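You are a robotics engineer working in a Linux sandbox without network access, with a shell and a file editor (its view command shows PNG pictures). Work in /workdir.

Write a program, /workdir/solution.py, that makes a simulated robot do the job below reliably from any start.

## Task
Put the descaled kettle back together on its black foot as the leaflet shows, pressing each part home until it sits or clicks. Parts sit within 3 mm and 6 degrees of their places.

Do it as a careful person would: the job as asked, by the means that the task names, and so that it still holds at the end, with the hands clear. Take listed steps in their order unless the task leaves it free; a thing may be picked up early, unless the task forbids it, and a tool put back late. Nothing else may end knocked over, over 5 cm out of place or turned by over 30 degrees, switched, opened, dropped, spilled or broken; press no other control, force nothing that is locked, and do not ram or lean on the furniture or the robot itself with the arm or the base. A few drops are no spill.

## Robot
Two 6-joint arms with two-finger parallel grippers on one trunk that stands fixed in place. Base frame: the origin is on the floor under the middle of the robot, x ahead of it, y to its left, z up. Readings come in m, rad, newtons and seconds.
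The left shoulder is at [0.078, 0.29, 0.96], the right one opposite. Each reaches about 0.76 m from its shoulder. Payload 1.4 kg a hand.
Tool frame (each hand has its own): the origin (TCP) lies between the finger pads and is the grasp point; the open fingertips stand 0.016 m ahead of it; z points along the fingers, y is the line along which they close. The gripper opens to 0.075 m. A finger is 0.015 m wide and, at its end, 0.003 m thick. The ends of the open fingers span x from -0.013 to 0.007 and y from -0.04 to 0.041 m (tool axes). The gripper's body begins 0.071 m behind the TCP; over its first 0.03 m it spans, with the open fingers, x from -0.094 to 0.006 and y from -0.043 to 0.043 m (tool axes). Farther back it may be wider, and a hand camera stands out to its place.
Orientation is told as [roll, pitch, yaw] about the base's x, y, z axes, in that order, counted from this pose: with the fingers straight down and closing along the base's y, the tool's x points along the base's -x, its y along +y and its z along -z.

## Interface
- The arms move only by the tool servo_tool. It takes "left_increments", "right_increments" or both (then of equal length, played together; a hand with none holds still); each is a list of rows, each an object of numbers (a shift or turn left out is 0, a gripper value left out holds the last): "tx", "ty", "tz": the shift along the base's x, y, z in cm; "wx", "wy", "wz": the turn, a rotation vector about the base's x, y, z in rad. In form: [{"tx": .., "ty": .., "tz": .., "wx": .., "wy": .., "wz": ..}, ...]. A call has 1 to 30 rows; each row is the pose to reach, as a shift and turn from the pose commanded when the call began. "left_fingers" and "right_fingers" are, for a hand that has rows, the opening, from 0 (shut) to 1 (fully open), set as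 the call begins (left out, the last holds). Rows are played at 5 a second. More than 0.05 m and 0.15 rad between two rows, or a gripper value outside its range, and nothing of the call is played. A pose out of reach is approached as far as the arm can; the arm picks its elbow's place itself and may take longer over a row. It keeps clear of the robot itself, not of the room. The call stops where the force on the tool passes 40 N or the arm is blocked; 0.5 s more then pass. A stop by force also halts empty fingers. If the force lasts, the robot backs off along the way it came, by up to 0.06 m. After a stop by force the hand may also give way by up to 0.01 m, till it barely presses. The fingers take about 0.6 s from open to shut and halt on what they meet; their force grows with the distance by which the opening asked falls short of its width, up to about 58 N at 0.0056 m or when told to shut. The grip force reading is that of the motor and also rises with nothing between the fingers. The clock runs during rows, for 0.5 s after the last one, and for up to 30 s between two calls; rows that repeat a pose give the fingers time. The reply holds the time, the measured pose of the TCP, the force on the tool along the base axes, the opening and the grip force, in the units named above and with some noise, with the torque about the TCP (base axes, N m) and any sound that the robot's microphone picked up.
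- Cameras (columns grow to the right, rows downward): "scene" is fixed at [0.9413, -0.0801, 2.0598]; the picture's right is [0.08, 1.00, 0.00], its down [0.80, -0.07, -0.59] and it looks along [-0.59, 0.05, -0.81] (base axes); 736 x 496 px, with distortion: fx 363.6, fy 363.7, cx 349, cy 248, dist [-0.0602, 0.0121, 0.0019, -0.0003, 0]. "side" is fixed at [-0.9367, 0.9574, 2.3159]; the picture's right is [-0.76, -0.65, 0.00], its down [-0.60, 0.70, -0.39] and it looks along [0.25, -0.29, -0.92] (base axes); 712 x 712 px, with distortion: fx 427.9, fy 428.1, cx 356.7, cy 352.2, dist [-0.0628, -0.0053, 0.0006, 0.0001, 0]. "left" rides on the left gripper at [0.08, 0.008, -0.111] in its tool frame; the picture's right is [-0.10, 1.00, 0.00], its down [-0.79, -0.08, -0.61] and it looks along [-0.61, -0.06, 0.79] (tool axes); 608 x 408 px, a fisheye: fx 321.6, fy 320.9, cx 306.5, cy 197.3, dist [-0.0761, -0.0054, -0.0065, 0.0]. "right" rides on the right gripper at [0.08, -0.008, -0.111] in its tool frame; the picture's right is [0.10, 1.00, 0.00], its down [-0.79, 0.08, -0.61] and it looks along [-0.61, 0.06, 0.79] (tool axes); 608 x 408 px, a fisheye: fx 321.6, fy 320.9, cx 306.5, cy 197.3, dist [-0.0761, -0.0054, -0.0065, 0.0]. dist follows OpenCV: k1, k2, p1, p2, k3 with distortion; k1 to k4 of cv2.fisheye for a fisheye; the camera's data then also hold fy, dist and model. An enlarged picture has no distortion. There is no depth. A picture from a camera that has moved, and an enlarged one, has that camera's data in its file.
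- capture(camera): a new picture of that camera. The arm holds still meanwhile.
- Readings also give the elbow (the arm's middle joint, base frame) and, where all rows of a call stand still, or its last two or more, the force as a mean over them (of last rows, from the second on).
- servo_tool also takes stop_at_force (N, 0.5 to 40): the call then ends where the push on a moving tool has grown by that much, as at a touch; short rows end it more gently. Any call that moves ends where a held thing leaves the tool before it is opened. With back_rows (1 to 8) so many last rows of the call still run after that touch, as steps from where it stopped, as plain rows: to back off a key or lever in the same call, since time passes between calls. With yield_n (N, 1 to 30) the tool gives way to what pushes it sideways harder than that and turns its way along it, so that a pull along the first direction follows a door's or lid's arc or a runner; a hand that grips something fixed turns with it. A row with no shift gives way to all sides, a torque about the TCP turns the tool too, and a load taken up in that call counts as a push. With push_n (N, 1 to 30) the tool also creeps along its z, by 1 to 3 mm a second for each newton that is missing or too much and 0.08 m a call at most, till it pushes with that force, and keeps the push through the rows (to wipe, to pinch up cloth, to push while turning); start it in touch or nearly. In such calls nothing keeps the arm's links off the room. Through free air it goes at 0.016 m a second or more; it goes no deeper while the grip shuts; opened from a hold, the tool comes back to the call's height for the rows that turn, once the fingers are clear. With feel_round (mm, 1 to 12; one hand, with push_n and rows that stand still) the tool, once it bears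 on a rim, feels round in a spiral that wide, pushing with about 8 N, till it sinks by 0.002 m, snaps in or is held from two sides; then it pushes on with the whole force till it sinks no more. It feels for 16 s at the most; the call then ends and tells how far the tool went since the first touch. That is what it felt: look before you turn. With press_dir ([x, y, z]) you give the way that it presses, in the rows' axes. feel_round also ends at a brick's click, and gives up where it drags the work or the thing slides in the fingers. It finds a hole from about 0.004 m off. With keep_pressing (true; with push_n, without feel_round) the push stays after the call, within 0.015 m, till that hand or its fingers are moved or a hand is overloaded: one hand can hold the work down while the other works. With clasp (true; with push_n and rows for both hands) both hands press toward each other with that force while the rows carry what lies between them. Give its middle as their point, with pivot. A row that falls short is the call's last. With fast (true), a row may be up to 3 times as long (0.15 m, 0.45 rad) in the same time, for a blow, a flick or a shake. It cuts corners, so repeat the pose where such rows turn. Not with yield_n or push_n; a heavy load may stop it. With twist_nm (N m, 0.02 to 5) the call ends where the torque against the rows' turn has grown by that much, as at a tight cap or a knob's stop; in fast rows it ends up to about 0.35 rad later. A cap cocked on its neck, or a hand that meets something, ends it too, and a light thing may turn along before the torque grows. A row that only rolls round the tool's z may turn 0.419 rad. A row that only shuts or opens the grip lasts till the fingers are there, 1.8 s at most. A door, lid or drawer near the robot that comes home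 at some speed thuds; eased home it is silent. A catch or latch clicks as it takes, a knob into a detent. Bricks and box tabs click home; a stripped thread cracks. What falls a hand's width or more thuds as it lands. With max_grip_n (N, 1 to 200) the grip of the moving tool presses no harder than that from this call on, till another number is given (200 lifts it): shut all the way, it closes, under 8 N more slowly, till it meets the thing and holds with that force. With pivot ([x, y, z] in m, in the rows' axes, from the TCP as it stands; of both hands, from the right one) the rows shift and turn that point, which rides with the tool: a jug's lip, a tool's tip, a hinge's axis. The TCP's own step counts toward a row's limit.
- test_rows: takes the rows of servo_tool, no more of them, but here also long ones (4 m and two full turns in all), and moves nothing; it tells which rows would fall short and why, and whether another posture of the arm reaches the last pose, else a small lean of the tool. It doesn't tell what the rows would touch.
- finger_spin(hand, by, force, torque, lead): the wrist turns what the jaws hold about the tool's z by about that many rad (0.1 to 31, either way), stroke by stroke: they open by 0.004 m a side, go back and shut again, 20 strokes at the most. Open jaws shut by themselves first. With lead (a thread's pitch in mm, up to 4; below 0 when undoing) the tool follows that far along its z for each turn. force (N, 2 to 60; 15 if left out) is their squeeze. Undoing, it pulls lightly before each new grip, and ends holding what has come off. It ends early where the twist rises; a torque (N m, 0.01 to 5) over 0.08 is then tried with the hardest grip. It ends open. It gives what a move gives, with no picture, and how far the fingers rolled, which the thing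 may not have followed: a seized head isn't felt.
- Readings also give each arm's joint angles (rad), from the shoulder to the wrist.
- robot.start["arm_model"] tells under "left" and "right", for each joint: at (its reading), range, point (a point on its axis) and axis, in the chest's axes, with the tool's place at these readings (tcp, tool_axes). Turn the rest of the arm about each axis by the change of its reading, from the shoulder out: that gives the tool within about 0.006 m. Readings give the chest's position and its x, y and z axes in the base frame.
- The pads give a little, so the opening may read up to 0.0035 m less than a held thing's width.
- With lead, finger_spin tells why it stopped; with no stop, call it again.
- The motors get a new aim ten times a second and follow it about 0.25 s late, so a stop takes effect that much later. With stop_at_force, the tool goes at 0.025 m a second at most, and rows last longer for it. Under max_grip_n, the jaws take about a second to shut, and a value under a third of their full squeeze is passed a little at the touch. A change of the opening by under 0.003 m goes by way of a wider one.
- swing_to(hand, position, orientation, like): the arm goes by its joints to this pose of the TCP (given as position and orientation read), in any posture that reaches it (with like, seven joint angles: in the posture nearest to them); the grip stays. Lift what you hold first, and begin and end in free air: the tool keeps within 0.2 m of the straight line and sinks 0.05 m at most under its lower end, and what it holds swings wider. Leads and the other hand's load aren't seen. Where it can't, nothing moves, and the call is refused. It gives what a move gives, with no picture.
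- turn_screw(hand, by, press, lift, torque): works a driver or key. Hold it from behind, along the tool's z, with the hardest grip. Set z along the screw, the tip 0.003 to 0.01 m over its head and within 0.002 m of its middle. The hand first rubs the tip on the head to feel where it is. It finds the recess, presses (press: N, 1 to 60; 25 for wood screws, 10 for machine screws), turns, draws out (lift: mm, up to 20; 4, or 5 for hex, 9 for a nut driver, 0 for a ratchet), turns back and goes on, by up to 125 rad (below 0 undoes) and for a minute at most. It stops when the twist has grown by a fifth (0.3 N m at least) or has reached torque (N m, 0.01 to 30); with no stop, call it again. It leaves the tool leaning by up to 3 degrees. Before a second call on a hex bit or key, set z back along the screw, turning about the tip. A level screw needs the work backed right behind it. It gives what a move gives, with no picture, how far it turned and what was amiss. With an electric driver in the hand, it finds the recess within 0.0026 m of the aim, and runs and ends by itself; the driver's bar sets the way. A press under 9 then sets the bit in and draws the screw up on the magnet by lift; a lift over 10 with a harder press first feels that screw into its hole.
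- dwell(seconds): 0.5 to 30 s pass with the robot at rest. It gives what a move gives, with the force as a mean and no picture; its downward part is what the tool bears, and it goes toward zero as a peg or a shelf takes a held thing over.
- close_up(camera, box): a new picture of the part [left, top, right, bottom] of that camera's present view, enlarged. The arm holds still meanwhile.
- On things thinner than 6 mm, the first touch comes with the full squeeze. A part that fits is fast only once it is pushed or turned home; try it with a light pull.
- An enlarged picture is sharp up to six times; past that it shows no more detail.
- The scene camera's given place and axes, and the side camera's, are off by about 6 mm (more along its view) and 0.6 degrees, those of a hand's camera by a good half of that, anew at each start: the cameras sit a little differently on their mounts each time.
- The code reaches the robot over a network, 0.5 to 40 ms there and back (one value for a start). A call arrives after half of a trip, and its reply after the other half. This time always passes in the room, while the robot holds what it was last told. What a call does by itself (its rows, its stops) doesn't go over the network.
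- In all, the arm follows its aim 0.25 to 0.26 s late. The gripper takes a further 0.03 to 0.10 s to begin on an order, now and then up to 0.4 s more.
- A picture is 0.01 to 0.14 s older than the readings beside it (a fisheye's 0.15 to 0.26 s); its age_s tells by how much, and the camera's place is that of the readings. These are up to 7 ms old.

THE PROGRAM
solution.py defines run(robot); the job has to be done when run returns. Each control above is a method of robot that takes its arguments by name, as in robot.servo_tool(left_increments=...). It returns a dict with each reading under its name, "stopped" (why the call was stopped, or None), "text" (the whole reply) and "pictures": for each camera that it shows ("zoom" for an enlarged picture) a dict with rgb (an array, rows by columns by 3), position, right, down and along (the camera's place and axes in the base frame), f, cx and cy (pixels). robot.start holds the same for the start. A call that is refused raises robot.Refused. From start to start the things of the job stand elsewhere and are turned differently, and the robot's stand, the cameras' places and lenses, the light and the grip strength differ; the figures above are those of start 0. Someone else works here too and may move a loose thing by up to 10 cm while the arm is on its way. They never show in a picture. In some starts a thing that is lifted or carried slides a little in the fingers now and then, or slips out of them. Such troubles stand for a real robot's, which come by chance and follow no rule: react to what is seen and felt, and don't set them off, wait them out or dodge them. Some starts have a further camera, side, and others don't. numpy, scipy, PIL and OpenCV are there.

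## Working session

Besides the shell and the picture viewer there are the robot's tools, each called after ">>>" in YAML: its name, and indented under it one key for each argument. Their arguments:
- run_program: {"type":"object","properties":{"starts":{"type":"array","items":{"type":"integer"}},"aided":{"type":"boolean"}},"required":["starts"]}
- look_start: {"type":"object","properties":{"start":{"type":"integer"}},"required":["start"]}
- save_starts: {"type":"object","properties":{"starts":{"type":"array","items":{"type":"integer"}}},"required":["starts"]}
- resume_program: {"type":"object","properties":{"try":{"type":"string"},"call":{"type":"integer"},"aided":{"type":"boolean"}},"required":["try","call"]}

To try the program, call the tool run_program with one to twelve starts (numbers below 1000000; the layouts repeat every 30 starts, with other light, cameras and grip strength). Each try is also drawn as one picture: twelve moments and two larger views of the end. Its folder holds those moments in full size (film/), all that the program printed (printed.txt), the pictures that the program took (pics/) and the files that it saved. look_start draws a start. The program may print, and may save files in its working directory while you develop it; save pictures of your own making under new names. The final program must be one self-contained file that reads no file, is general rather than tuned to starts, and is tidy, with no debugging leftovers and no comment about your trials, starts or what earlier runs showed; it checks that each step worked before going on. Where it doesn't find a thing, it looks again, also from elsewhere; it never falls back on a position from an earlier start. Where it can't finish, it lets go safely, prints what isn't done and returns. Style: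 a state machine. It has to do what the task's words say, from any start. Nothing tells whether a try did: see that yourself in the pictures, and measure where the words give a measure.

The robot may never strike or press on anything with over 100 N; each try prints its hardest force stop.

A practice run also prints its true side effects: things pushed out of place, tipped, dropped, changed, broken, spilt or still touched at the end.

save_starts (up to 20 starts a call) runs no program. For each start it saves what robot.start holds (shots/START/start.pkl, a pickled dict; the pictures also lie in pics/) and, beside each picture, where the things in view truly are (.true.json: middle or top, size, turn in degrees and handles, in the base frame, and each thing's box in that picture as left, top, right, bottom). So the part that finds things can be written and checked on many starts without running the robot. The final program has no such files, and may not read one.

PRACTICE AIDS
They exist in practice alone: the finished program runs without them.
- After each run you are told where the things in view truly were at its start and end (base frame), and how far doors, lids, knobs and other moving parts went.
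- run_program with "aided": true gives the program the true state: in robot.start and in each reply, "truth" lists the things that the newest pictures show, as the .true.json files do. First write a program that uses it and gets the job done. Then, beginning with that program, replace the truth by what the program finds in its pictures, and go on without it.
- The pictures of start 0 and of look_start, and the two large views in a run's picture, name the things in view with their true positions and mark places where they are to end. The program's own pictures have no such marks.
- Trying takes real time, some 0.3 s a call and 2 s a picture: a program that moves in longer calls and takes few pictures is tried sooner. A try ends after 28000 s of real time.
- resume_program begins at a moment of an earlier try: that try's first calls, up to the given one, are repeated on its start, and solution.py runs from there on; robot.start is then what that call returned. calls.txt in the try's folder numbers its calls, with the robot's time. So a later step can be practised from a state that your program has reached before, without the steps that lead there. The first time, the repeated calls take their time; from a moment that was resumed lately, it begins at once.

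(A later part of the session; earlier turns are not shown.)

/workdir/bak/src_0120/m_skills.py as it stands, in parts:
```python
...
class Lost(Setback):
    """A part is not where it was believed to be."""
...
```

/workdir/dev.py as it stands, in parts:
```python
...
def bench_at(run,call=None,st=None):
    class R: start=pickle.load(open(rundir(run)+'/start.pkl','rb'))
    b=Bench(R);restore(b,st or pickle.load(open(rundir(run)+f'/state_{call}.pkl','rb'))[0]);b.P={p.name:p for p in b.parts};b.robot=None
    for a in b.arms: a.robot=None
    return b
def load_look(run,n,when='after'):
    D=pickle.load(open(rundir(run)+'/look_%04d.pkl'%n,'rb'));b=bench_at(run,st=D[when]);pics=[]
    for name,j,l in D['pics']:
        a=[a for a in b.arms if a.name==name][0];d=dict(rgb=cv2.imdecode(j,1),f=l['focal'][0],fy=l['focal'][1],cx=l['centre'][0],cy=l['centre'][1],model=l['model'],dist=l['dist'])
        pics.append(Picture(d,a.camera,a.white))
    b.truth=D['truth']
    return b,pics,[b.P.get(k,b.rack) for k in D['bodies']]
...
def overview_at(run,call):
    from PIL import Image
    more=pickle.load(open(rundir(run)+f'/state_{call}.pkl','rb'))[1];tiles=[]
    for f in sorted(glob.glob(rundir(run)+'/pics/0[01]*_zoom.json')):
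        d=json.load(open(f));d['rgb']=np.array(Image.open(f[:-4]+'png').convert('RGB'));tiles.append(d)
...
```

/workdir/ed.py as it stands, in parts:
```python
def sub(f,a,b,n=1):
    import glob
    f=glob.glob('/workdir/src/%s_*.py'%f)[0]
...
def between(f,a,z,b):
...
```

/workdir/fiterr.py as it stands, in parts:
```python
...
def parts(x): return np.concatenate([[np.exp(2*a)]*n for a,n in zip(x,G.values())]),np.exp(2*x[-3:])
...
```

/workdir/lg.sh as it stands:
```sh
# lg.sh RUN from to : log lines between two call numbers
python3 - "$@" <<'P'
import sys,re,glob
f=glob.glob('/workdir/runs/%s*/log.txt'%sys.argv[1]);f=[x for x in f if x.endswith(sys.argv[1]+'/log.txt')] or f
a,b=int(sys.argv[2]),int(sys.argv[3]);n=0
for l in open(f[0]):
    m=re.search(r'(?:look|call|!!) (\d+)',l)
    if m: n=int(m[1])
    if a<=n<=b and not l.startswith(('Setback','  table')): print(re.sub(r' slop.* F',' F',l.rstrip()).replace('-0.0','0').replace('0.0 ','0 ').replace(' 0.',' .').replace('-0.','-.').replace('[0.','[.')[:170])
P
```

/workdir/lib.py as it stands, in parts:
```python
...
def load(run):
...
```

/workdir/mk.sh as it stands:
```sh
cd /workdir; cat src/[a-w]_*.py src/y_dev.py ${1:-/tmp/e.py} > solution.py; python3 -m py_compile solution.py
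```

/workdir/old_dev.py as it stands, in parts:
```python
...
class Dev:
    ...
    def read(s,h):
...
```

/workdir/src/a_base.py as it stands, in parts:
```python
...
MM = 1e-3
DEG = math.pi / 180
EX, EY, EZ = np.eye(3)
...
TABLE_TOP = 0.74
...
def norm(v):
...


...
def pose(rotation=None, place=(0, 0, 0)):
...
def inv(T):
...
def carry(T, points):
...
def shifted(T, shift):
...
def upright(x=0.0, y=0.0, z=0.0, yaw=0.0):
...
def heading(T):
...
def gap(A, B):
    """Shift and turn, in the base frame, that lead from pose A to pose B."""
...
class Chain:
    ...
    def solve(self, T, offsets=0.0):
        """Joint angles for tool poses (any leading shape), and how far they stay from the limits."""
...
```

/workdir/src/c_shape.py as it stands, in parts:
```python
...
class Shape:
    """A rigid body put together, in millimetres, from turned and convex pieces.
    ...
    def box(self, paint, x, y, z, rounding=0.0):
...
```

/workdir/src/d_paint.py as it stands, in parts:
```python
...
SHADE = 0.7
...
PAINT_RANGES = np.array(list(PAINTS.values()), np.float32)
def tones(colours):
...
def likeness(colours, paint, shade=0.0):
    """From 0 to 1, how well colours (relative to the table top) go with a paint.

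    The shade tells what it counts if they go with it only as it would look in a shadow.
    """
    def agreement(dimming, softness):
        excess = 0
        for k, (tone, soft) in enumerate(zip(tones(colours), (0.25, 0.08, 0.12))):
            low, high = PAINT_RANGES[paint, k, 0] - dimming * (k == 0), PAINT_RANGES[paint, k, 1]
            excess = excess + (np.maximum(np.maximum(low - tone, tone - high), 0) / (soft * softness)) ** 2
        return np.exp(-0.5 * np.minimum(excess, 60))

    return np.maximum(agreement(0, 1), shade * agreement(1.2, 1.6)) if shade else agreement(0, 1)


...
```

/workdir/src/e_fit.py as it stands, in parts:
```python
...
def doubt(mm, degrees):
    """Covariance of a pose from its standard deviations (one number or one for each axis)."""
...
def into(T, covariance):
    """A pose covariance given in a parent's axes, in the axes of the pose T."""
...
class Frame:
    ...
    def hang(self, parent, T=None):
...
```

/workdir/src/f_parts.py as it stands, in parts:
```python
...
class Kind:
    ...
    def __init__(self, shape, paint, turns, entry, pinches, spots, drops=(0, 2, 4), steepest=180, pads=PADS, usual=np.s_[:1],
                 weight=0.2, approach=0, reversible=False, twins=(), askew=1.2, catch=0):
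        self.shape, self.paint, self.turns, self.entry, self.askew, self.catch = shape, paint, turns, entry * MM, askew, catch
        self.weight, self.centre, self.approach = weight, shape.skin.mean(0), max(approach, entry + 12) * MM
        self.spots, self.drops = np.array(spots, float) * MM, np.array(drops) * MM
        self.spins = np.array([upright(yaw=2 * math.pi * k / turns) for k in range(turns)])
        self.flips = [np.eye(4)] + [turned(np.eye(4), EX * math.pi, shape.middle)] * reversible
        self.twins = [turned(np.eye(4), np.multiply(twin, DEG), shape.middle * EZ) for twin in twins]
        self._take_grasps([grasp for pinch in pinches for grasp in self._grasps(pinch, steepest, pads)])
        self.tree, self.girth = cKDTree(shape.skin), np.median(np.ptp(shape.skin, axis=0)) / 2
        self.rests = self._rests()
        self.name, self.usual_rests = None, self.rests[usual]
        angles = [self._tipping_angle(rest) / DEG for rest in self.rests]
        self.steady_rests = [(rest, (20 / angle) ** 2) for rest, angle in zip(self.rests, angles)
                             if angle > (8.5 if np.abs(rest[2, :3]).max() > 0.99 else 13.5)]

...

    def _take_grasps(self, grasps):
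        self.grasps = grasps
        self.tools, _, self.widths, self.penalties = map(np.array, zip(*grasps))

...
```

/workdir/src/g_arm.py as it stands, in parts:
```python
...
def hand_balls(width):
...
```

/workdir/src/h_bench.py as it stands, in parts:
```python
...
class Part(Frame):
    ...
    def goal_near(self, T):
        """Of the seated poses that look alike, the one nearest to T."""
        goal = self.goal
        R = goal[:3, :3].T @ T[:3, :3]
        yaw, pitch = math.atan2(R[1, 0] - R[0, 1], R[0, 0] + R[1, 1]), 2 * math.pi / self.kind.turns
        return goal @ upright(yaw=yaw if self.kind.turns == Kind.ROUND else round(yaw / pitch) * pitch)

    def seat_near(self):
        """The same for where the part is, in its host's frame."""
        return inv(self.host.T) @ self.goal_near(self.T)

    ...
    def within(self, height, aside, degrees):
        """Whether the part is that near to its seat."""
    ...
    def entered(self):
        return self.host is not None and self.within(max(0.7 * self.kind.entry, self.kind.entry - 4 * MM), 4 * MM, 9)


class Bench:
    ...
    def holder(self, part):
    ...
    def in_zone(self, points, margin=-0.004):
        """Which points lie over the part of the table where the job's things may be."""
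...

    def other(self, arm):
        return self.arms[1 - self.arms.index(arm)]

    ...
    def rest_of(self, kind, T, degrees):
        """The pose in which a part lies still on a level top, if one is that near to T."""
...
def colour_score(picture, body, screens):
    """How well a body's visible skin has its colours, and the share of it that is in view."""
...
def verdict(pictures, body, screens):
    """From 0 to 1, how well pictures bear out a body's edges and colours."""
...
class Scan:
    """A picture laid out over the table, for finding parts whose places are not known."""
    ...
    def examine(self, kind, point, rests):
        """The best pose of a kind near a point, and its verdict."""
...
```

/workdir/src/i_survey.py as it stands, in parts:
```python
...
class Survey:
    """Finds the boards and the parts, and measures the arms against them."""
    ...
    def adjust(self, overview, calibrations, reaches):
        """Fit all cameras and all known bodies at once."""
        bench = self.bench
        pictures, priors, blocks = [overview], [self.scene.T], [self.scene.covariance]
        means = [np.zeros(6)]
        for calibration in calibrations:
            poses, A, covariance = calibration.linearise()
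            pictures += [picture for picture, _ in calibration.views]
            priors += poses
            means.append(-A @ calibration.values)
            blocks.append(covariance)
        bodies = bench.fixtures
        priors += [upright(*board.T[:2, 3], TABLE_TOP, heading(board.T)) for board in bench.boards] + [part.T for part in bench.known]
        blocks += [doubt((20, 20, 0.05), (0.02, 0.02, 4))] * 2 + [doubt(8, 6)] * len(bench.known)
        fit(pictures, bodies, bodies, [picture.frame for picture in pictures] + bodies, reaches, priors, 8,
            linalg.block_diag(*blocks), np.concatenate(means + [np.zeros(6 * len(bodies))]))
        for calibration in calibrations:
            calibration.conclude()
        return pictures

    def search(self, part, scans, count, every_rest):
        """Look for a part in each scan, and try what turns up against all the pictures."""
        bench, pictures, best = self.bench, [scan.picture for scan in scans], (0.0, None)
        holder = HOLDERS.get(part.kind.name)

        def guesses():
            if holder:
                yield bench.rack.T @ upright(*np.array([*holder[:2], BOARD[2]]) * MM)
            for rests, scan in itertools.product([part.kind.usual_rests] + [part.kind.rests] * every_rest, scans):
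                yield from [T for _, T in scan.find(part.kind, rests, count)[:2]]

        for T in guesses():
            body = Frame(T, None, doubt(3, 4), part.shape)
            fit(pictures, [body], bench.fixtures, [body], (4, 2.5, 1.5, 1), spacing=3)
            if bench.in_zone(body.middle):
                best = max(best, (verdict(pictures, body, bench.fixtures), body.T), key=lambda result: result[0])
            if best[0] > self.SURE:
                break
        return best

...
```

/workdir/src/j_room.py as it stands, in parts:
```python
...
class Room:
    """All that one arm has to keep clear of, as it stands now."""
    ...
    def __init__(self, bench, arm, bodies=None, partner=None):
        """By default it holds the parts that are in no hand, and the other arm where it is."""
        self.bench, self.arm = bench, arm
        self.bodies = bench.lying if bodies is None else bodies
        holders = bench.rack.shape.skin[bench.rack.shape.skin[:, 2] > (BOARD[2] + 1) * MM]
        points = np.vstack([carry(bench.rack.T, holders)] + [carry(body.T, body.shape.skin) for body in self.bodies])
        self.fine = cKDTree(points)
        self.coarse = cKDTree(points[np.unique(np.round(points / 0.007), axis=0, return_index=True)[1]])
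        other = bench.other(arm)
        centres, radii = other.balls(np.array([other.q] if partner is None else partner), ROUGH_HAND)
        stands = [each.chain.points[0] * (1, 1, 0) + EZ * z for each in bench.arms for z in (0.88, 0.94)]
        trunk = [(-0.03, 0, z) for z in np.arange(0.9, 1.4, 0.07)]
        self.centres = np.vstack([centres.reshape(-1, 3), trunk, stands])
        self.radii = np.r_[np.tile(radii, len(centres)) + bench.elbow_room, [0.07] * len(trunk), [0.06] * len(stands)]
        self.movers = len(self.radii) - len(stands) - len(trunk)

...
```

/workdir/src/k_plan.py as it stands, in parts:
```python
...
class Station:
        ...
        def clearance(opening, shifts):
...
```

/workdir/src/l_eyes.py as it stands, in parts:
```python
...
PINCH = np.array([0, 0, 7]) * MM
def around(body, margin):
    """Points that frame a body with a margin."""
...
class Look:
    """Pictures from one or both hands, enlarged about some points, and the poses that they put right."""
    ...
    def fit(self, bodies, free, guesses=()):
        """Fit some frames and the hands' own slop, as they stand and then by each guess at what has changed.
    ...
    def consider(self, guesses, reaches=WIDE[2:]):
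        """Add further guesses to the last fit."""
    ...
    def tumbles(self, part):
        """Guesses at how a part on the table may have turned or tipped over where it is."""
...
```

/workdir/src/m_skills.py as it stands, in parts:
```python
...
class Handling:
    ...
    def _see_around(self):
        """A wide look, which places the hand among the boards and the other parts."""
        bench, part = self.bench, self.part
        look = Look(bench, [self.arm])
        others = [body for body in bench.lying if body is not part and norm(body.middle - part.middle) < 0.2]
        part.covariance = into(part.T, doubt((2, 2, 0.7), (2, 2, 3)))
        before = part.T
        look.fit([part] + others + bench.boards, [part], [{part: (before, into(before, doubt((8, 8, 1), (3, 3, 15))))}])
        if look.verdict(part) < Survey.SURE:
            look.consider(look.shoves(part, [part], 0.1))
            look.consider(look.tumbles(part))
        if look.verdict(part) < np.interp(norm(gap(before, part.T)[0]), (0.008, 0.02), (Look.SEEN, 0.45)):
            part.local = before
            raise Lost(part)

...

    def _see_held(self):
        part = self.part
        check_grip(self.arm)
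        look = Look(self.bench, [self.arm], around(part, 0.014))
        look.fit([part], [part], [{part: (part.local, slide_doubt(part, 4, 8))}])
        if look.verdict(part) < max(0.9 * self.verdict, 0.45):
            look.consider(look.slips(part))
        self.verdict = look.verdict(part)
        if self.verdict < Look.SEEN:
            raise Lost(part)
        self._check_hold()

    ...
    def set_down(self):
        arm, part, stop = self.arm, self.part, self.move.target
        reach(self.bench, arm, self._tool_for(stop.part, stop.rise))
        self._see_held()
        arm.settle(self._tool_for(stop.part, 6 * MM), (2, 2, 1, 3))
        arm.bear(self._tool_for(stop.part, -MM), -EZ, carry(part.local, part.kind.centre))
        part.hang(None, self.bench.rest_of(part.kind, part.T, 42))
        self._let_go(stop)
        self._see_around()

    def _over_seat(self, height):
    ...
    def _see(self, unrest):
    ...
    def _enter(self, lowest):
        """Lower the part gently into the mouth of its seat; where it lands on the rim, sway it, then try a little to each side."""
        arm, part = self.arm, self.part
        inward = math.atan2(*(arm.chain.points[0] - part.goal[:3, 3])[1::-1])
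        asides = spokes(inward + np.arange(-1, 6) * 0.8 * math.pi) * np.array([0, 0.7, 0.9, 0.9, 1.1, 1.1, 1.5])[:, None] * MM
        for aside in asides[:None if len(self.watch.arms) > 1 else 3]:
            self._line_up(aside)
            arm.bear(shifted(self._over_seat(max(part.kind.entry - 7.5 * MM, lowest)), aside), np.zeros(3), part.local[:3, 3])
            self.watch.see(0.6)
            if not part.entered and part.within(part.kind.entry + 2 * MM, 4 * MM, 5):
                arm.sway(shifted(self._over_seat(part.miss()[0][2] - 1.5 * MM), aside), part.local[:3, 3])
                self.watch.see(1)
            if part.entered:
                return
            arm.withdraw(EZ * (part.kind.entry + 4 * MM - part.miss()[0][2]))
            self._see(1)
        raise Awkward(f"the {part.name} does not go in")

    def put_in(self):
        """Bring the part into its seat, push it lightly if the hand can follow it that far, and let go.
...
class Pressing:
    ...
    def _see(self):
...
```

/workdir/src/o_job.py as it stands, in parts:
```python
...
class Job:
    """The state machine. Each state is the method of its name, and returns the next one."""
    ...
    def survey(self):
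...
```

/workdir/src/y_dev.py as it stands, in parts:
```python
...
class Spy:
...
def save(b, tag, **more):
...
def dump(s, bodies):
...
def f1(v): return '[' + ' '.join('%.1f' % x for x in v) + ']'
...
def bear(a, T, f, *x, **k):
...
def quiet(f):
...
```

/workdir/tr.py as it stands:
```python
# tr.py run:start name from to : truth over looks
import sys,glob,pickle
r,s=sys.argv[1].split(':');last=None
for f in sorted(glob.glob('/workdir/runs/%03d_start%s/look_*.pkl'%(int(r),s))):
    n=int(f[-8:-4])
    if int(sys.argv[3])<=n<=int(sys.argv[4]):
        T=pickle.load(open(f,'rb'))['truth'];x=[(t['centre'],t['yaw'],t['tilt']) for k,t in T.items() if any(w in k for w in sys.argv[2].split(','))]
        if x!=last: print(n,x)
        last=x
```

View /tmp/a.png

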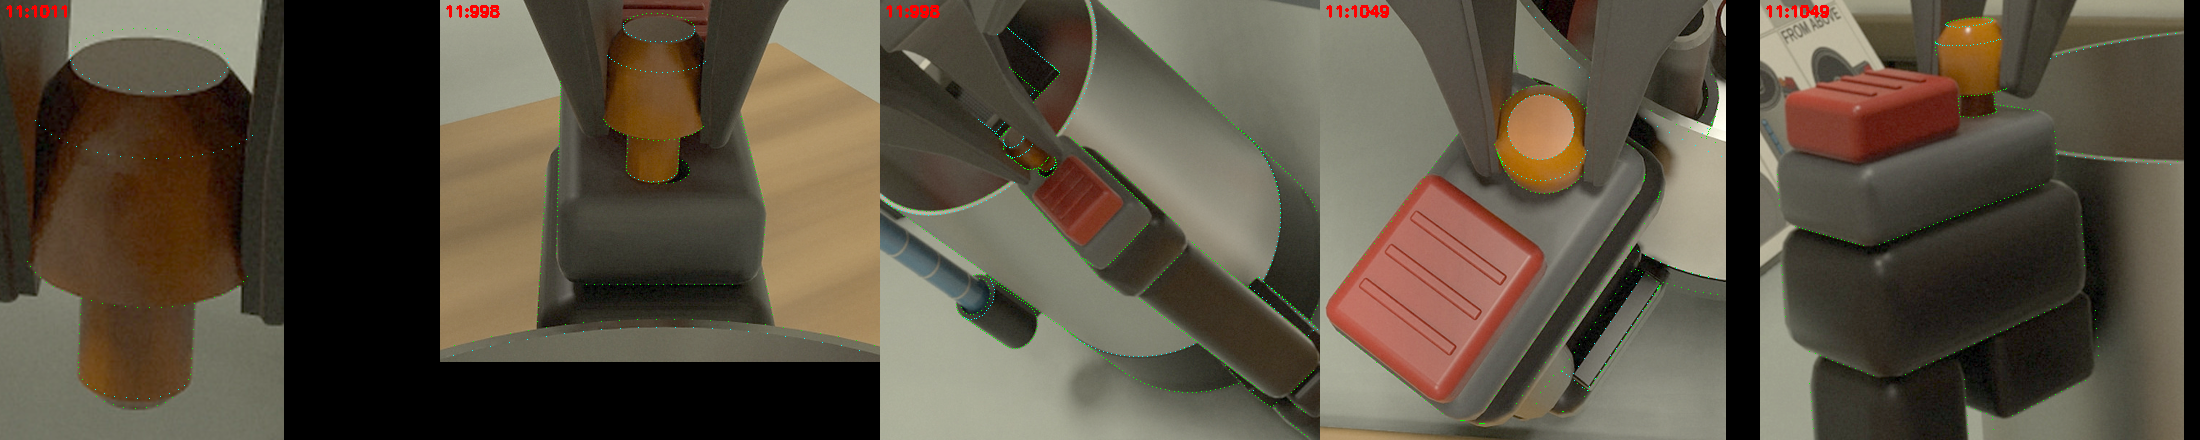

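```bash
cd /workdir && python3 tr.py 26:11 lens 770 1022 | head -12;  python3 tr.py 26:11 lens 995 1022; sh lg.sh 026_start11 750 812 | cut -c1-150 | grep -v "g0/11"
```

```text
774 [([0.412, 0.025, 0.926], -129.0, 2)]
778 [([0.412, 0.025, 0.924], -128.0, 2)]
786 [([0.412, 0.026, 0.925], -128.0, 2)]
789 [([0.413, 0.027, 0.921], -129.0, 2)]
792 [([0.413, 0.026, 0.92], -128.0, 2)]
795 [([0.413, 0.026, 0.924], -128.0, 2)]
801 [([0.412, 0.026, 0.924], -129.0, 2)]
804 [([0.413, 0.027, 0.92], -128.0, 2)]
807 [([0.413, 0.028, 0.92], -129.0, 2)]
810 [([0.413, 0.028, 0.925], -129.0, 2)]
813 [([0.414, 0.028, 0.925], -128.0, 2)]
816 [([0.415, 0.03, 0.92], -128.0, 2)]
995 [([0.415, 0.043, 0.925], -128.0, 3)]
998 [([0.415, 0.044, 0.921], -127.0, 2)]
1001 [([0.417, 0.045, 0.92], -128.0, 1)]
1004 [([0.417, 0.045, 0.926], -128.0, 1)]
1011 [([0.325, -0.174, 0.768], 123.0, 2)]
1021 [([0.324, -0.178, 0.749], 124.0, 0)]
  look 752 g0/2 .83 free d [.3 .7 .2] [5.7 -2.4 -.1] F .8
  grip 10.8 force 32
  look 758 g0/3 .54 held d [-1.2 .5 .0] [-.4 -1.4 0] F -3.0
  look 758 g0/7 .54 held d [-1.2 .5 .0] [-.4 -1.4 0] F -3.0
== PUT_IN pilot lens  call 758  t 1432 cpu 176 MB 297
  look 764 g0/3 .58 .90 .75 .47 held d [1.1 -.1 -1.7] [.1 -.1 .0] MISS [-3.6 -1.8 24.0] [.5 -.6 .0] F -.8
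  look 774 g0/3 .57 .78 .78 .41 held d [.2 -.1 -.4] [.1 -.1 0] MISS [0 -1.1 12.5] [-.1 -.4 .0] F -.7
  look 778 g0/3 .58 .76 .78 .42 held d [.2 0 -.3] [0 -.1 .0] MISS [-.3 -.5 10.7] [.2 -.3 .0] F -.2
  look 786 g0/3 .59 .79 .78 .41 held d [.1 0 -.2] [0 0 0] MISS [-.1 -.1 11.8] [.3 -.4 .0] F -.3
  bear 0: Fz 3.4 short [.9 .4 4.0]
  look 789 g0/3 .61 .71 .82 .39 held d [.2 0 -.2] [0 .3 .0] MISS [.6 .3 7.2] [-.1 -.1 .0] F 3.4
  rub: Fz 1.2 short [-.4 -.2 1.4]
  look 792 g0/3 .60 .63 .81 .39 held d [0 0 .1] [-.1 .2 .0] MISS [.3 -.8 6.3] [.3 .1 0] F 1.2
  look 795 g0/3 .58 .73 .80 .39 held d [0 0 .1] [0 -.1 0] MISS [.1 -.8 10.8] [.2 .4 0] F -2.0
  look 801 g0/3 .61 .78 .79 .41 held d [0 0 -.2] [0 -.2 0] MISS [-.5 -.3 10.8] [0 .2 0] F -1.4
  bear 0: Fz 4.1 short [1.0 1.0 3.8]
  look 804 g0/3 .63 .68 .83 .38 held d [.1 0 -.1] [0 .1 .0] MISS [.4 -.1 6.8] [.2 -.5 .0] F 4.1
  rub: Fz 3.5 short [0 1.6 .7]
  look 807 g0/3 .56 .60 .80 .38 held d [-.2 0 .3] [0 0 .0] MISS [-.4 -.7 6.0] [.6 .7 0] F 3.5
  look 810 g0/3 .57 .78 .77 .40 held d [.1 0 -.1] [0 0 0] MISS [.3 .2 11.5] [.4 .8 0] F -2.5
```

```bash
cd /workdir && cat > /tmp/d.py <<'E'
exec(open('/workdir/dev.py').read())
R=[]
for f in sorted(glob.glob('runs/026_start11/look_*.pkl')):
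    n=int(f[-8:-4])
    if 770<n<1005 or 1040<n<1062:
        D=pickle.load(open(f,'rb'));t=D['truth'];l=t['pilot lens'];s=t['switch block']
        b=bench_at('026_start11',st=D['after']);L,S=b.P['pilot lens'],b.P['switch block']
        k=[x for x in l if x in('middle','center','centre')][0]
        R.append(np.r_[n,((np.array(l[k])-s[k])-(L.middle-S.middle))*1000])
R=np.array(R);print(l);print(R[R[:,0]<885].mean(0),R[(R[:,0]>885)&(R[:,0]<1005)].mean(0),R[R[:,0]>1005])
E
python3 /tmp/d.py
```

```text
{'name': 'pilot lens', 'centre': [0.417, 0.044, 0.914], 'size': [0.012, 0.012, 0.019], 'yaw': 105.0, 'tilt': 0, 'foot_top_z': [0.904, 0.923]}
[830.55  -0.07  -0.17  -0.58] [947.52  -0.22   0.    -0.45] [[1046.      0.1    -0.34    0.12]
 [1049.     -0.89   -0.56   -0.1 ]
 [1054.      0.06   -0.55   -0.03]
 [1057.     -0.     -0.57    0.17]
 [1061.      0.12   -0.75   -0.09]]
```

```bash
cd /workdir && sed -n 1,150p src/c_shape.py; cat ed.py
```

```text
# ------------------------------------------------------------------ shapes

def spread(length, step):
    """Evenly spaced shares of a length, none at its ends."""
    count = max(1, round(length / step + 0.013))
    return (np.arange(count) + 0.5) / count


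def spokes(angles):
    return np.stack([np.cos(angles), np.sin(angles), np.zeros_like(angles)], -1)


class Shape:
    """A rigid body put together, in millimetres, from turned and convex pieces.

    It knows its edges (for matching with pictures), points on its skin (for colour and
    clearance) and which lines of sight it blocks. An edge sample is a point on a core line,
    a rounding radius about that line, and the wedge of directions that the skin faces there.
    """

    OUTLINE, CREASE, MARK = range(3)

    def __init__(self, step):
        self.step = step
        self.solids, self._edges, self._skin = [], [], []

    def _edge(self, points, tangent, one, other, length, paint, kind=CREASE, radius=0.0):
        facing = unit(np.asarray(one) + other)
        columns = [points * MM, tangent, facing, (facing * one).sum(-1, keepdims=True), np.reshape(radius, (-1, 1)) * MM,
                   [length * MM / len(points), kind, PAINT_NAMES.index(paint), len(self.solids)]]
        self._edges.append(np.hstack([np.broadcast_to(c, (len(points), np.shape(c)[-1])) for c in columns]))

    def _line(self, a, b, one, other, paint, kind=CREASE, radius=0.0):
        length = norm(b - a)
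        self._edge(a + np.outer(spread(length, self.step), b - a), unit(b - a), one, other, length, paint, kind, radius)

    def _cover(self, points, normals, paint):
        tags = np.broadcast_to([PAINT_NAMES.index(paint), len(self.solids)], (len(points), 2))
        self._skin.append(np.hstack([points * MM, np.broadcast_to(normals, points.shape), tags]))

    def _round(self, radius, step):
        return spokes(spread(2 * math.pi * radius, min(step, radius / 3)) * 2 * math.pi)

    def lathe(self, paint, profile, at=(0, 0), smooth=False):
        """A turned piece; its (radius, height) profile runs with the material on its left."""
        profile, centre = np.array(profile, float), np.array([*at, 0.0])
        run = np.diff(profile, axis=0)
        normals = unit(run[:, ::-1] * [1, -1])
        closed = np.allclose(profile[0], profile[-1])
        for i in range(0 if closed else 1, len(run)):
            r, z = profile[i]
            out = self._round(r, self.step)
            one, other = (out * n[0] + EZ * n[1] for n in (normals[i - 1], normals[i]))
            self._edge(centre + out * r + EZ * z, np.cross(EZ, out), one, other, 2 * math.pi * r, paint,
                       self.OUTLINE if smooth else self.CREASE)
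        for start, along, normal in zip(profile, run, normals):
            if normal[0] > 0.9 and not smooth:
                r, z = (start + np.outer(spread(norm(along), self.step), along)).T
                for one, other in ((EX, EY), (EY, -EX), (-EX, -EY), (-EY, EX)):
                    self._edge(centre + np.outer(z, EZ), EZ, one, other, norm(along), paint, self.OUTLINE, r)
            for r, z in start + np.outer(spread(norm(along), 1.5 * self.step), along):
                out = self._round(r, self.step * min(6, max(1.5, 2.2 * self.step / norm(along))))
                self._cover(centre + out * r + EZ * z, out * normal[0] + EZ * normal[1], paint)
        low, high = profile[:, 1].min(), profile[:, 1].max()
        self.solids.append((self._meets_lathe, (centre * MM, profile * MM), (centre + EZ * (low + high) / 2) * MM,
                            math.hypot(profile[:, 0].max(), (high - low) / 2) * MM))
        return self

    def rod(self, paint, radius, low, high, at=(0, 0), bevels=(0, 0)):
        below = [(radius - bevels[0], low)] * (bevels[0] > 0) + [(radius, low + bevels[0])]
        above = [(radius, high - bevels[1])] + [(radius - bevels[1], high)] * (bevels[1] > 0)
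        return self.lathe(paint, [(0, low)] + below + above + [(0, high)], at)

    def hull(self, paint, corners, rounding=0.0):
        """The convex hull of some corners, grown by a rounding radius."""
        corners = np.array(corners, float)
        planes = ConvexHull(corners).equations
        planes = planes[np.unique(np.round(planes[:, :3], 2) + 0.0, axis=0, return_index=True)[1]]
        touching = np.abs(corners @ planes[:, :3].T + planes[:, 3]) < 0.02
        normals = list(planes[:, :3])
        for i, j in itertools.combinations(range(len(planes)), 2):
            ends = corners[touching[:, i] & touching[:, j]]
            if len(ends) == 2:
                one, other = planes[i, :3], planes[j, :3]
                self._line(*ends, one, other, paint, self.OUTLINE if rounding or one @ other > 0.9 else self.CREASE, rounding)
                ridge = ends[0] + np.outer(spread(norm(ends[1] - ends[0]), 1.5 * self.step), ends[1] - ends[0])
                self._cover(ridge + unit(one + other) * rounding, unit(one + other), paint)
                normals += [unit(one + other)] * (rounding > 0)
        for plane, touch in zip(planes, touching.T):
            face = corners[touch]
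            u = unit(face[1] - face[0])
            axes = np.array([u, np.cross(plane[:3], u)])
            flat = (face - face[0]) @ axes.T
            ticks = [low + spread(size, 1.5 * self.step) * size for low, size in zip(flat.min(0), np.ptp(flat, axis=0))]
            grid = face[0] + np.stack(np.meshgrid(*ticks), -1).reshape(-1, 2) @ axes
            grid = grid[(grid @ planes[:, :3].T + planes[:, 3]).max(1) < 0.02]
            self._cover(grid + plane[:3] * rounding, plane[:3], paint)
        normals, middle = np.array(normals), corners.mean(0)
        self.solids.append((self._meets_hull, (normals, ((corners @ normals.T).max(0) + rounding) * MM), middle * MM,
                            (np.linalg.norm(corners - middle, axis=1).max() + rounding) * MM))
        return self

    def box(self, paint, x, y, z, rounding=0.0):
        spans = [(min(span) + rounding, max(span) - rounding) for span in (x, y, z)]
        return self.hull(paint, list(itertools.product(*spans)), rounding)

    def mark(self, paint, corners, normal):
        """A convex patch of another colour, or a hole, on a flat face."""
        corners, normal = np.array(corners, float), np.asarray(normal, float)
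        if np.cross(corners[1] - corners[0], corners[2] - corners[1]) @ normal < 0:
            corners = corners[::-1]
        skin = np.vstack(self._skin)
        inside = np.abs((skin[:, :3] / MM - corners[0]) @ normal) < 0.8
        for a, b in zip(corners, np.roll(corners, -1, 0)):
            self._line(a, b, normal, normal, paint, self.MARK)
            self._edges[-1][:, -1] = -1
            inside &= (skin[:, :3] / MM - a) @ np.cross(normal, b - a) > 0
        skin[inside, 6] = PAINT_NAMES.index(paint)
        self._skin = [skin]
        return self

    def bore(self, radius, centre, normal=EZ):
        return self.mark("hole", centre + spokes(np.arange(24) * math.pi / 12) * radius / math.cos(math.pi / 24), normal)

    def patch(self, paint, x, y, z):
        return self.mark(paint, [(x[0], y[0], z), (x[1], y[0], z), (x[1], y[1], z), (x[0], y[1], z)], EZ)

    def keep_edges(self, test):
        """Drop the edges so far for which a test of their place (mm) and direction fails."""
        edges = np.vstack(self._edges)
        self._edges = [edges[test(edges[:, :3] / MM, edges[:, 3:6])]]
        return self

    def finish(self, warp=None):
        edges, skin = np.vstack(self._edges), np.vstack(self._skin)
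        if warp:
            edges[:, 3:6] = unit(warp(edges[:, :3] + edges[:, 3:6] * 1e-5) - warp(edges[:, :3]))
            edges[:, :3], skin[:, :3] = warp(edges[:, :3]), warp(skin[:, :3])
        self.core, self.tangent, self.facing = edges[:, :3], edges[:, 3:6], edges[:, 6:9]
        self.wedge, self.rounding, self.length = edges[:, 9:12].T
        self.kind, self.paint, self.owner = edges[:, 12:].T.astype(int)
        self.rank = np.arange(len(edges)) * 0.6180339887 % 1
        self.skin, self.normal = skin[:, :3], skin[:, 3:6]
        self.skin_paint, self.skin_owner = skin[:, 6:].T.astype(int)
        self.skin_rank = np.arange(len(skin)) * 0.6180339887 % 1
        self.middle = (self.skin.min(0) + self.skin.max(0)) / 2
        self.radius = np.linalg.norm(self.skin - self.middle, axis=1).max()
        return self
def sub(f,a,b,n=1):
    import glob
    f=glob.glob('/workdir/src/%s_*.py'%f)[0]
    s=open(f).read(); assert s.count(a)==n,(f,a,s.count(a)); open(f,'w').write(s.replace(a,b))
def between(f,a,z,b):
    import glob
    f=glob.glob('/workdir/src/%s_*.py'%f)[0]
    s=open(f).read(); assert s.count(a)==1,(f,a,s.count(a)); i=s.index(a); j=s.index(z,i+1) if z else len(s); open(f,'w').write(s[:i]+b+s[j:])
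```

```bash
cd /workdir && cat > /tmp/e1.py <<'E'
from ed import *
sub('c','''self.solids, self._edges, self._skin = [], [], []''','''self.solids, self._edges, self._skin, self._corners = [], [], [], []''')
sub('c','''        spans = [(min(span) + rounding''','''        if rounding:
            self._corners += [edge[:, :3] for edge in Shape(1.5 * self.step).box(paint, x, y, z)._edges]
        spans = [(min(span) + rounding''')
sub('c','''        self.skin_paint, self.skin_owner''','''        self.bulk = np.vstack([self.skin] + self._corners)
        self.skin_paint, self.skin_owner''')
sub('c','''points on its skin (for colour and
    clearance) and which lines of sight it blocks. An edge sample is a point on a core line,
    a rounding radius about that line, and the wedge of directions that the skin faces there.''','''points on its skin (for colour), its bulk (the same
    with unrounded corners, for clearance) and which lines of sight it blocks. An edge sample is a point on a
    core line, a rounding radius about that line, and the wedge of directions that the skin faces there.''')
sub('j','''[carry(body.T, body.shape.skin) for body in self.bodies]''','''[carry(body.T, body.shape.bulk) for body in self.bodies]''')
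# nearest look-alike
sub('f','''    def _take_grasps(self, grasps):''','''    def nearest(self, T, other):
        """T, turned about its z so that it looks the same and is nearest to another pose."""
        R = T[:3, :3].T @ other[:3, :3]
        yaw, pitch = math.atan2(R[1, 0] - R[0, 1], R[0, 0] + R[1, 1]), 2 * math.pi / self.turns
        return T @ upright(yaw=yaw if self.turns == self.ROUND else round(yaw / pitch) * pitch)

    def _take_grasps(self, grasps):''')
between('h','''        goal = self.goal
''','''    def seat_near''','''        return self.kind.nearest(self.goal, T)

''')
sub('h','''    def other(self, arm):''','''    def may_lie(self, kind, point):
        """Whether a further part of a kind may lie at a point."""
        return self.in_zone(point) and all(norm(point - part.middle) > 1.5 * kind.girth for part in self.known if part.kind is kind)

    def other(self, arm):''')
sub('i','''            if bench.in_zone(body.middle):''','''            if bench.may_lie(part.kind, body.middle):''')
sub('i','''        priors += [upright(*board.T[:2, 3], TABLE_TOP, heading(board.T)) for board in bench.boards] + [part.T for part in bench.known]
        blocks += [doubt((20, 20, 0.05), (0.02, 0.02, 4))] * 2 + [doubt(8, 6)] * len(bench.known)
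''','''        for board in bench.boards:
            priors.append(upright(*board.T[:2, 3], TABLE_TOP, heading(board.T)))
            blocks.append(doubt((20, 20, 0.05), (0.02, 0.02, 4)))
        for part in bench.known:
            rest = bench.rest_of(part.kind, part.T, 15)
            priors.append(part.T if rest is None else rest)
            blocks.append(doubt(8, 6) if rest is None else into(rest, doubt(8, (2.5, 2.5, 6))))
''')
sub('d','''    The shade tells what it counts if they go with it only as it would look in a shadow.
    """
    def agreement(dimming, softness):
        excess = 0
        for k, (tone, soft) in enumerate(zip(tones(colours), (0.25, 0.08, 0.12))):
            low, high = PAINT_RANGES[paint, k, 0] - dimming * (k == 0), PAINT_RANGES[paint, k, 1]
            excess = excess + (np.maximum(np.maximum(low - tone, tone - high), 0) / (soft * softness)) ** 2
        return np.exp(-0.5 * np.minimum(excess, 60))

''','''    The shade tells what it counts if they go with it only as it would look in a shadow. Glare pales a paint.
    """
    def agreement(dimming, softness):
        excess = 0
        for k, (tone, soft) in enumerate(zip(seen, (0.25, 0.08, 0.12))):
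            low, high = PAINT_RANGES[paint, k, 0], PAINT_RANGES[paint, k, 1]
            low = np.minimum(low, low * vividness) if k else low - dimming
            excess = excess + (np.maximum(np.maximum(low - tone, tone - high), 0) / (soft * softness)) ** 2
        return np.exp(-0.5 * np.minimum(excess, 60))

    seen = tones(colours)
    vividness = np.clip(0.85 - seen[0], 0.45, 1)
''')
between('m','''        if look.verdict(part) < np.interp(norm(gap(before, part.T)[0])''','''    def _see_held''','''        if look.verdict(part) < 0.45:
            place = part.T
            part.local = before if norm(gap(before, place)[0]) > 0.012 else place
            self._see_lying(np.interp(look.verdict(part), (0.2, 0.35), (0.45, Look.SEEN)))
        part.local = part.kind.nearest(part.T, before)

    def _see_lying(self, needed=Look.SEEN):
        part, before = self.part, self.part.T
        look = Look(self.bench, [self.arm], around(part, 0.012))
        part.covariance = part.covariance + into(before, doubt((0.7, 0.7, 0.1), 1.5))
        look.fit([part], [part])
        if look.verdict(part) < Survey.SURE:
            look.consider([{part: (part.local, doubt(4, 12))}] + look.tumbles(part))
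        self.verdict = look.verdict(part)
        if self.verdict < needed:
            part.local = before
            raise Lost(part)
        part.local = part.kind.nearest(part.T, before)
        return look

''')
sub('m','''            place = part.T
            part.local = before if norm(gap(before, place)[0]) > 0.012 else place
''','''            part.local = before if norm(gap(before, part.T)[0]) > 0.012 else part.T
''')
sub('m','''        part.hang(None, self.bench.rest_of(part.kind, part.T, 42))
''','''        if part.T[2, 3] > stop.part[2, 3] + MM:
            arm.bear(arm.tool.T, np.zeros(3), PINCH)
        part.hang(None, self.bench.rest_of(part.kind, part.T, 42))
''')
sub('m','''            self._see(1)
        raise Awkward''','''            self._see(1)
            if Room(self.bench, arm).clearance(arm.solve(self._over_seat(depth))[0], hand_balls(arm.width)) < 0:
                break
        raise Awkward''')
sub('m','''arm.bear(shifted(self._over_seat(max(part.kind.entry - 7.5 * MM, lowest)), aside)''','''arm.bear(shifted(self._over_seat(depth), aside)''')
sub('m','''        arm, part = self.arm, self.part
        inward''','''        arm, part = self.arm, self.part
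        depth = max(part.kind.entry - 7.5 * MM, lowest)
        inward''')
E
PYTHONPATH=. python3 /tmp/e1.py && sed -i 's/self._over_seat(depth)/self._over_seat(height)/; s/        depth = max(part.kind.entry - 7.5/        height = max(part.kind.entry - 7.5/' src/m_skills.py && grep -n "height" src/m_skills.py | head -20 && cat > /tmp/d.py <<'E'
exec(open('/workdir/dev.py').read())
for n in (795,907,1046):
    b,pics,bodies=load_look('026_start11',n);p=b.P['pilot lens'];a=b.holder(p)
    for h in (8,6,4,2.5,0):
        T=shifted(p.goal_near(p.T)@inv(p.local),EZ*h*MM);print('%.1f'%(Room(b,a).clearance(a.solve(T)[0],hand_balls(a.width))/MM),end=' ')
    print()
for n in (208,215,233,243,260):
    b,pics,bodies=load_look('026_start10',n);pics[0].shade=SHADE;print(n,verdict(pics,bodies[0],b.screens),colour_score(pics[0],bodies[0],b.screens))
b=bench_at('026_start18',52)
pic=overview_at('026_start18',52);pic.blinds=[]
p=b.P['second thermostat'];p.known=False
s=Scan(b,pic);print(s.examine(p.kind,np.array([.54,-.276,.758]),p.kind.usual_rests)[0], verdict([pic],b.P['rocker cap'],b.fixtures))
E
python3 /tmp/d.py
```

```text
108:    def _tool_for(self, T, height=0.0):
109:        return shifted(T @ inv(self.part.local), EZ * height)
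212:    def _over_seat(self, height):
213:        return self._tool_for(self.part.goal_near(self.move.target.tool @ self.part.local), height)
238:        height = max(part.kind.entry - 7.5 * MM, lowest)
243:            arm.bear(shifted(self._over_seat(height), aside), np.zeros(3), part.local[:3, 3])
252:            if Room(self.bench, arm).clearance(arm.solve(self._over_seat(height))[0], hand_balls(arm.width)) < 0:
468:    for q, height in ((arm.q, highest), (arm.solve(T)[0], highest), (arm.solve(T)[0], lowest)):
469:        travel(bench, arm, arm.displaced(q, EZ * max(height - arm.pose_at(q)[2, 3], 0.01)))
2.4 0.8 0.5 -0.1 -1.2 
2.1 0.6 0.4 -0.2 -1.4 
3.8 3.3 1.4 0.2 -1.1 
208 0.44044738839997993 (0.944544792175293, 1.0)
215 0.12996895686707635 (0.9175588488578796, 1.0)
233 0.22731737394226423 (0.9569424390792847, 1.0)
243 0.2582693583178656 (0.9476722478866577, 1.0)
260 0.27028614931422373 (0.9762571454048157, 1.0)
0.46807053436956136 0.559048790748757
```

```bash
cd /workdir && cat > /tmp/e1.py <<'E'
from ed import *
sub('m','''            if Room(self.bench, arm).clearance(arm.solve(self._over_seat(height))[0], hand_balls(arm.width)) < 0:
''','''            if Room(self.bench, arm).clearance(arm.solve(self._over_seat(part.kind.inside - MM))[0], hand_balls(arm.width)) < MM:
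''')
sub('m','''        height = max(part.kind.entry - 7.5 * MM, lowest)
''','')
sub('m','''shifted(self._over_seat(height), aside)''','''shifted(self._over_seat(max(part.kind.entry - 7.5 * MM, lowest)), aside)''')
sub('h','''self.within(max(0.7 * self.kind.entry, self.kind.entry - 4 * MM), 4 * MM, 9)''','''self.within(self.kind.inside, 4 * MM, 9)''')
sub('f','''        self.spots, self.drops =''','''        self.inside = max(0.7 * entry, entry - 4) * MM
        self.spots, self.drops =''')
E
PYTHONPATH=. python3 /tmp/e1.py; cat > surv.py <<'E'
def run(robot):
    pickle.dump(robot.start, open('start.pkl', 'wb'))
    def go():
        j = Job(Spy(robot)); j.survey(); b = j.bench; save(b, 'SURVEYED', scene=j.surveyor.scene.local)
        N = {'kettle foot':'foot','control block':'block','heating plate':'plate','seal ring':'seal','limescale filter':'filter','steam pipe':'pipe','water gauge':'gauge','thermostat':'thermostat','steel jug':'jug','kettle handle':'handle','switch block':'switch','pilot lens':'lens','rocker cap':'cap','dished lid':'lid','lid knob':'knob'}
        E = {}
        for p in b.known:
            c = [np.array(t['centre']) - (lambda s: (s.min(0) + s.max(0)) / 2)(carry(p.T, p.shape.skin)) for t in robot.start['truth'] if N.get(t['name']) == p.kind.name]
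            c += [np.array(t['centre']) - p.middle for t in robot.start['truth'] if N.get(t['name']) == p.kind.name]
            if c: E[p.name] = min(c, key=norm)
        m = np.median(list(E.values()), 0)
        print('off', f1(m / MM), 'unknown', [p.name for p in b.parts if not p.known], 'far', {k: f1((e - m) / MM) for k, e in E.items() if norm(e - m) > 5 * MM},
              'tilted', {p.kind.name: round(math.acos(min(1, np.abs(p.T[2, :3]).max())) / DEG) for p in b.known if np.abs(p.T[2, :3]).max() < .997},
              'twins %.0f' % (norm(b.parts[2].middle - b.parts[3].middle) / MM))
    quiet(go)
E
sh mk.sh surv.py
```

```text
(no output)
```

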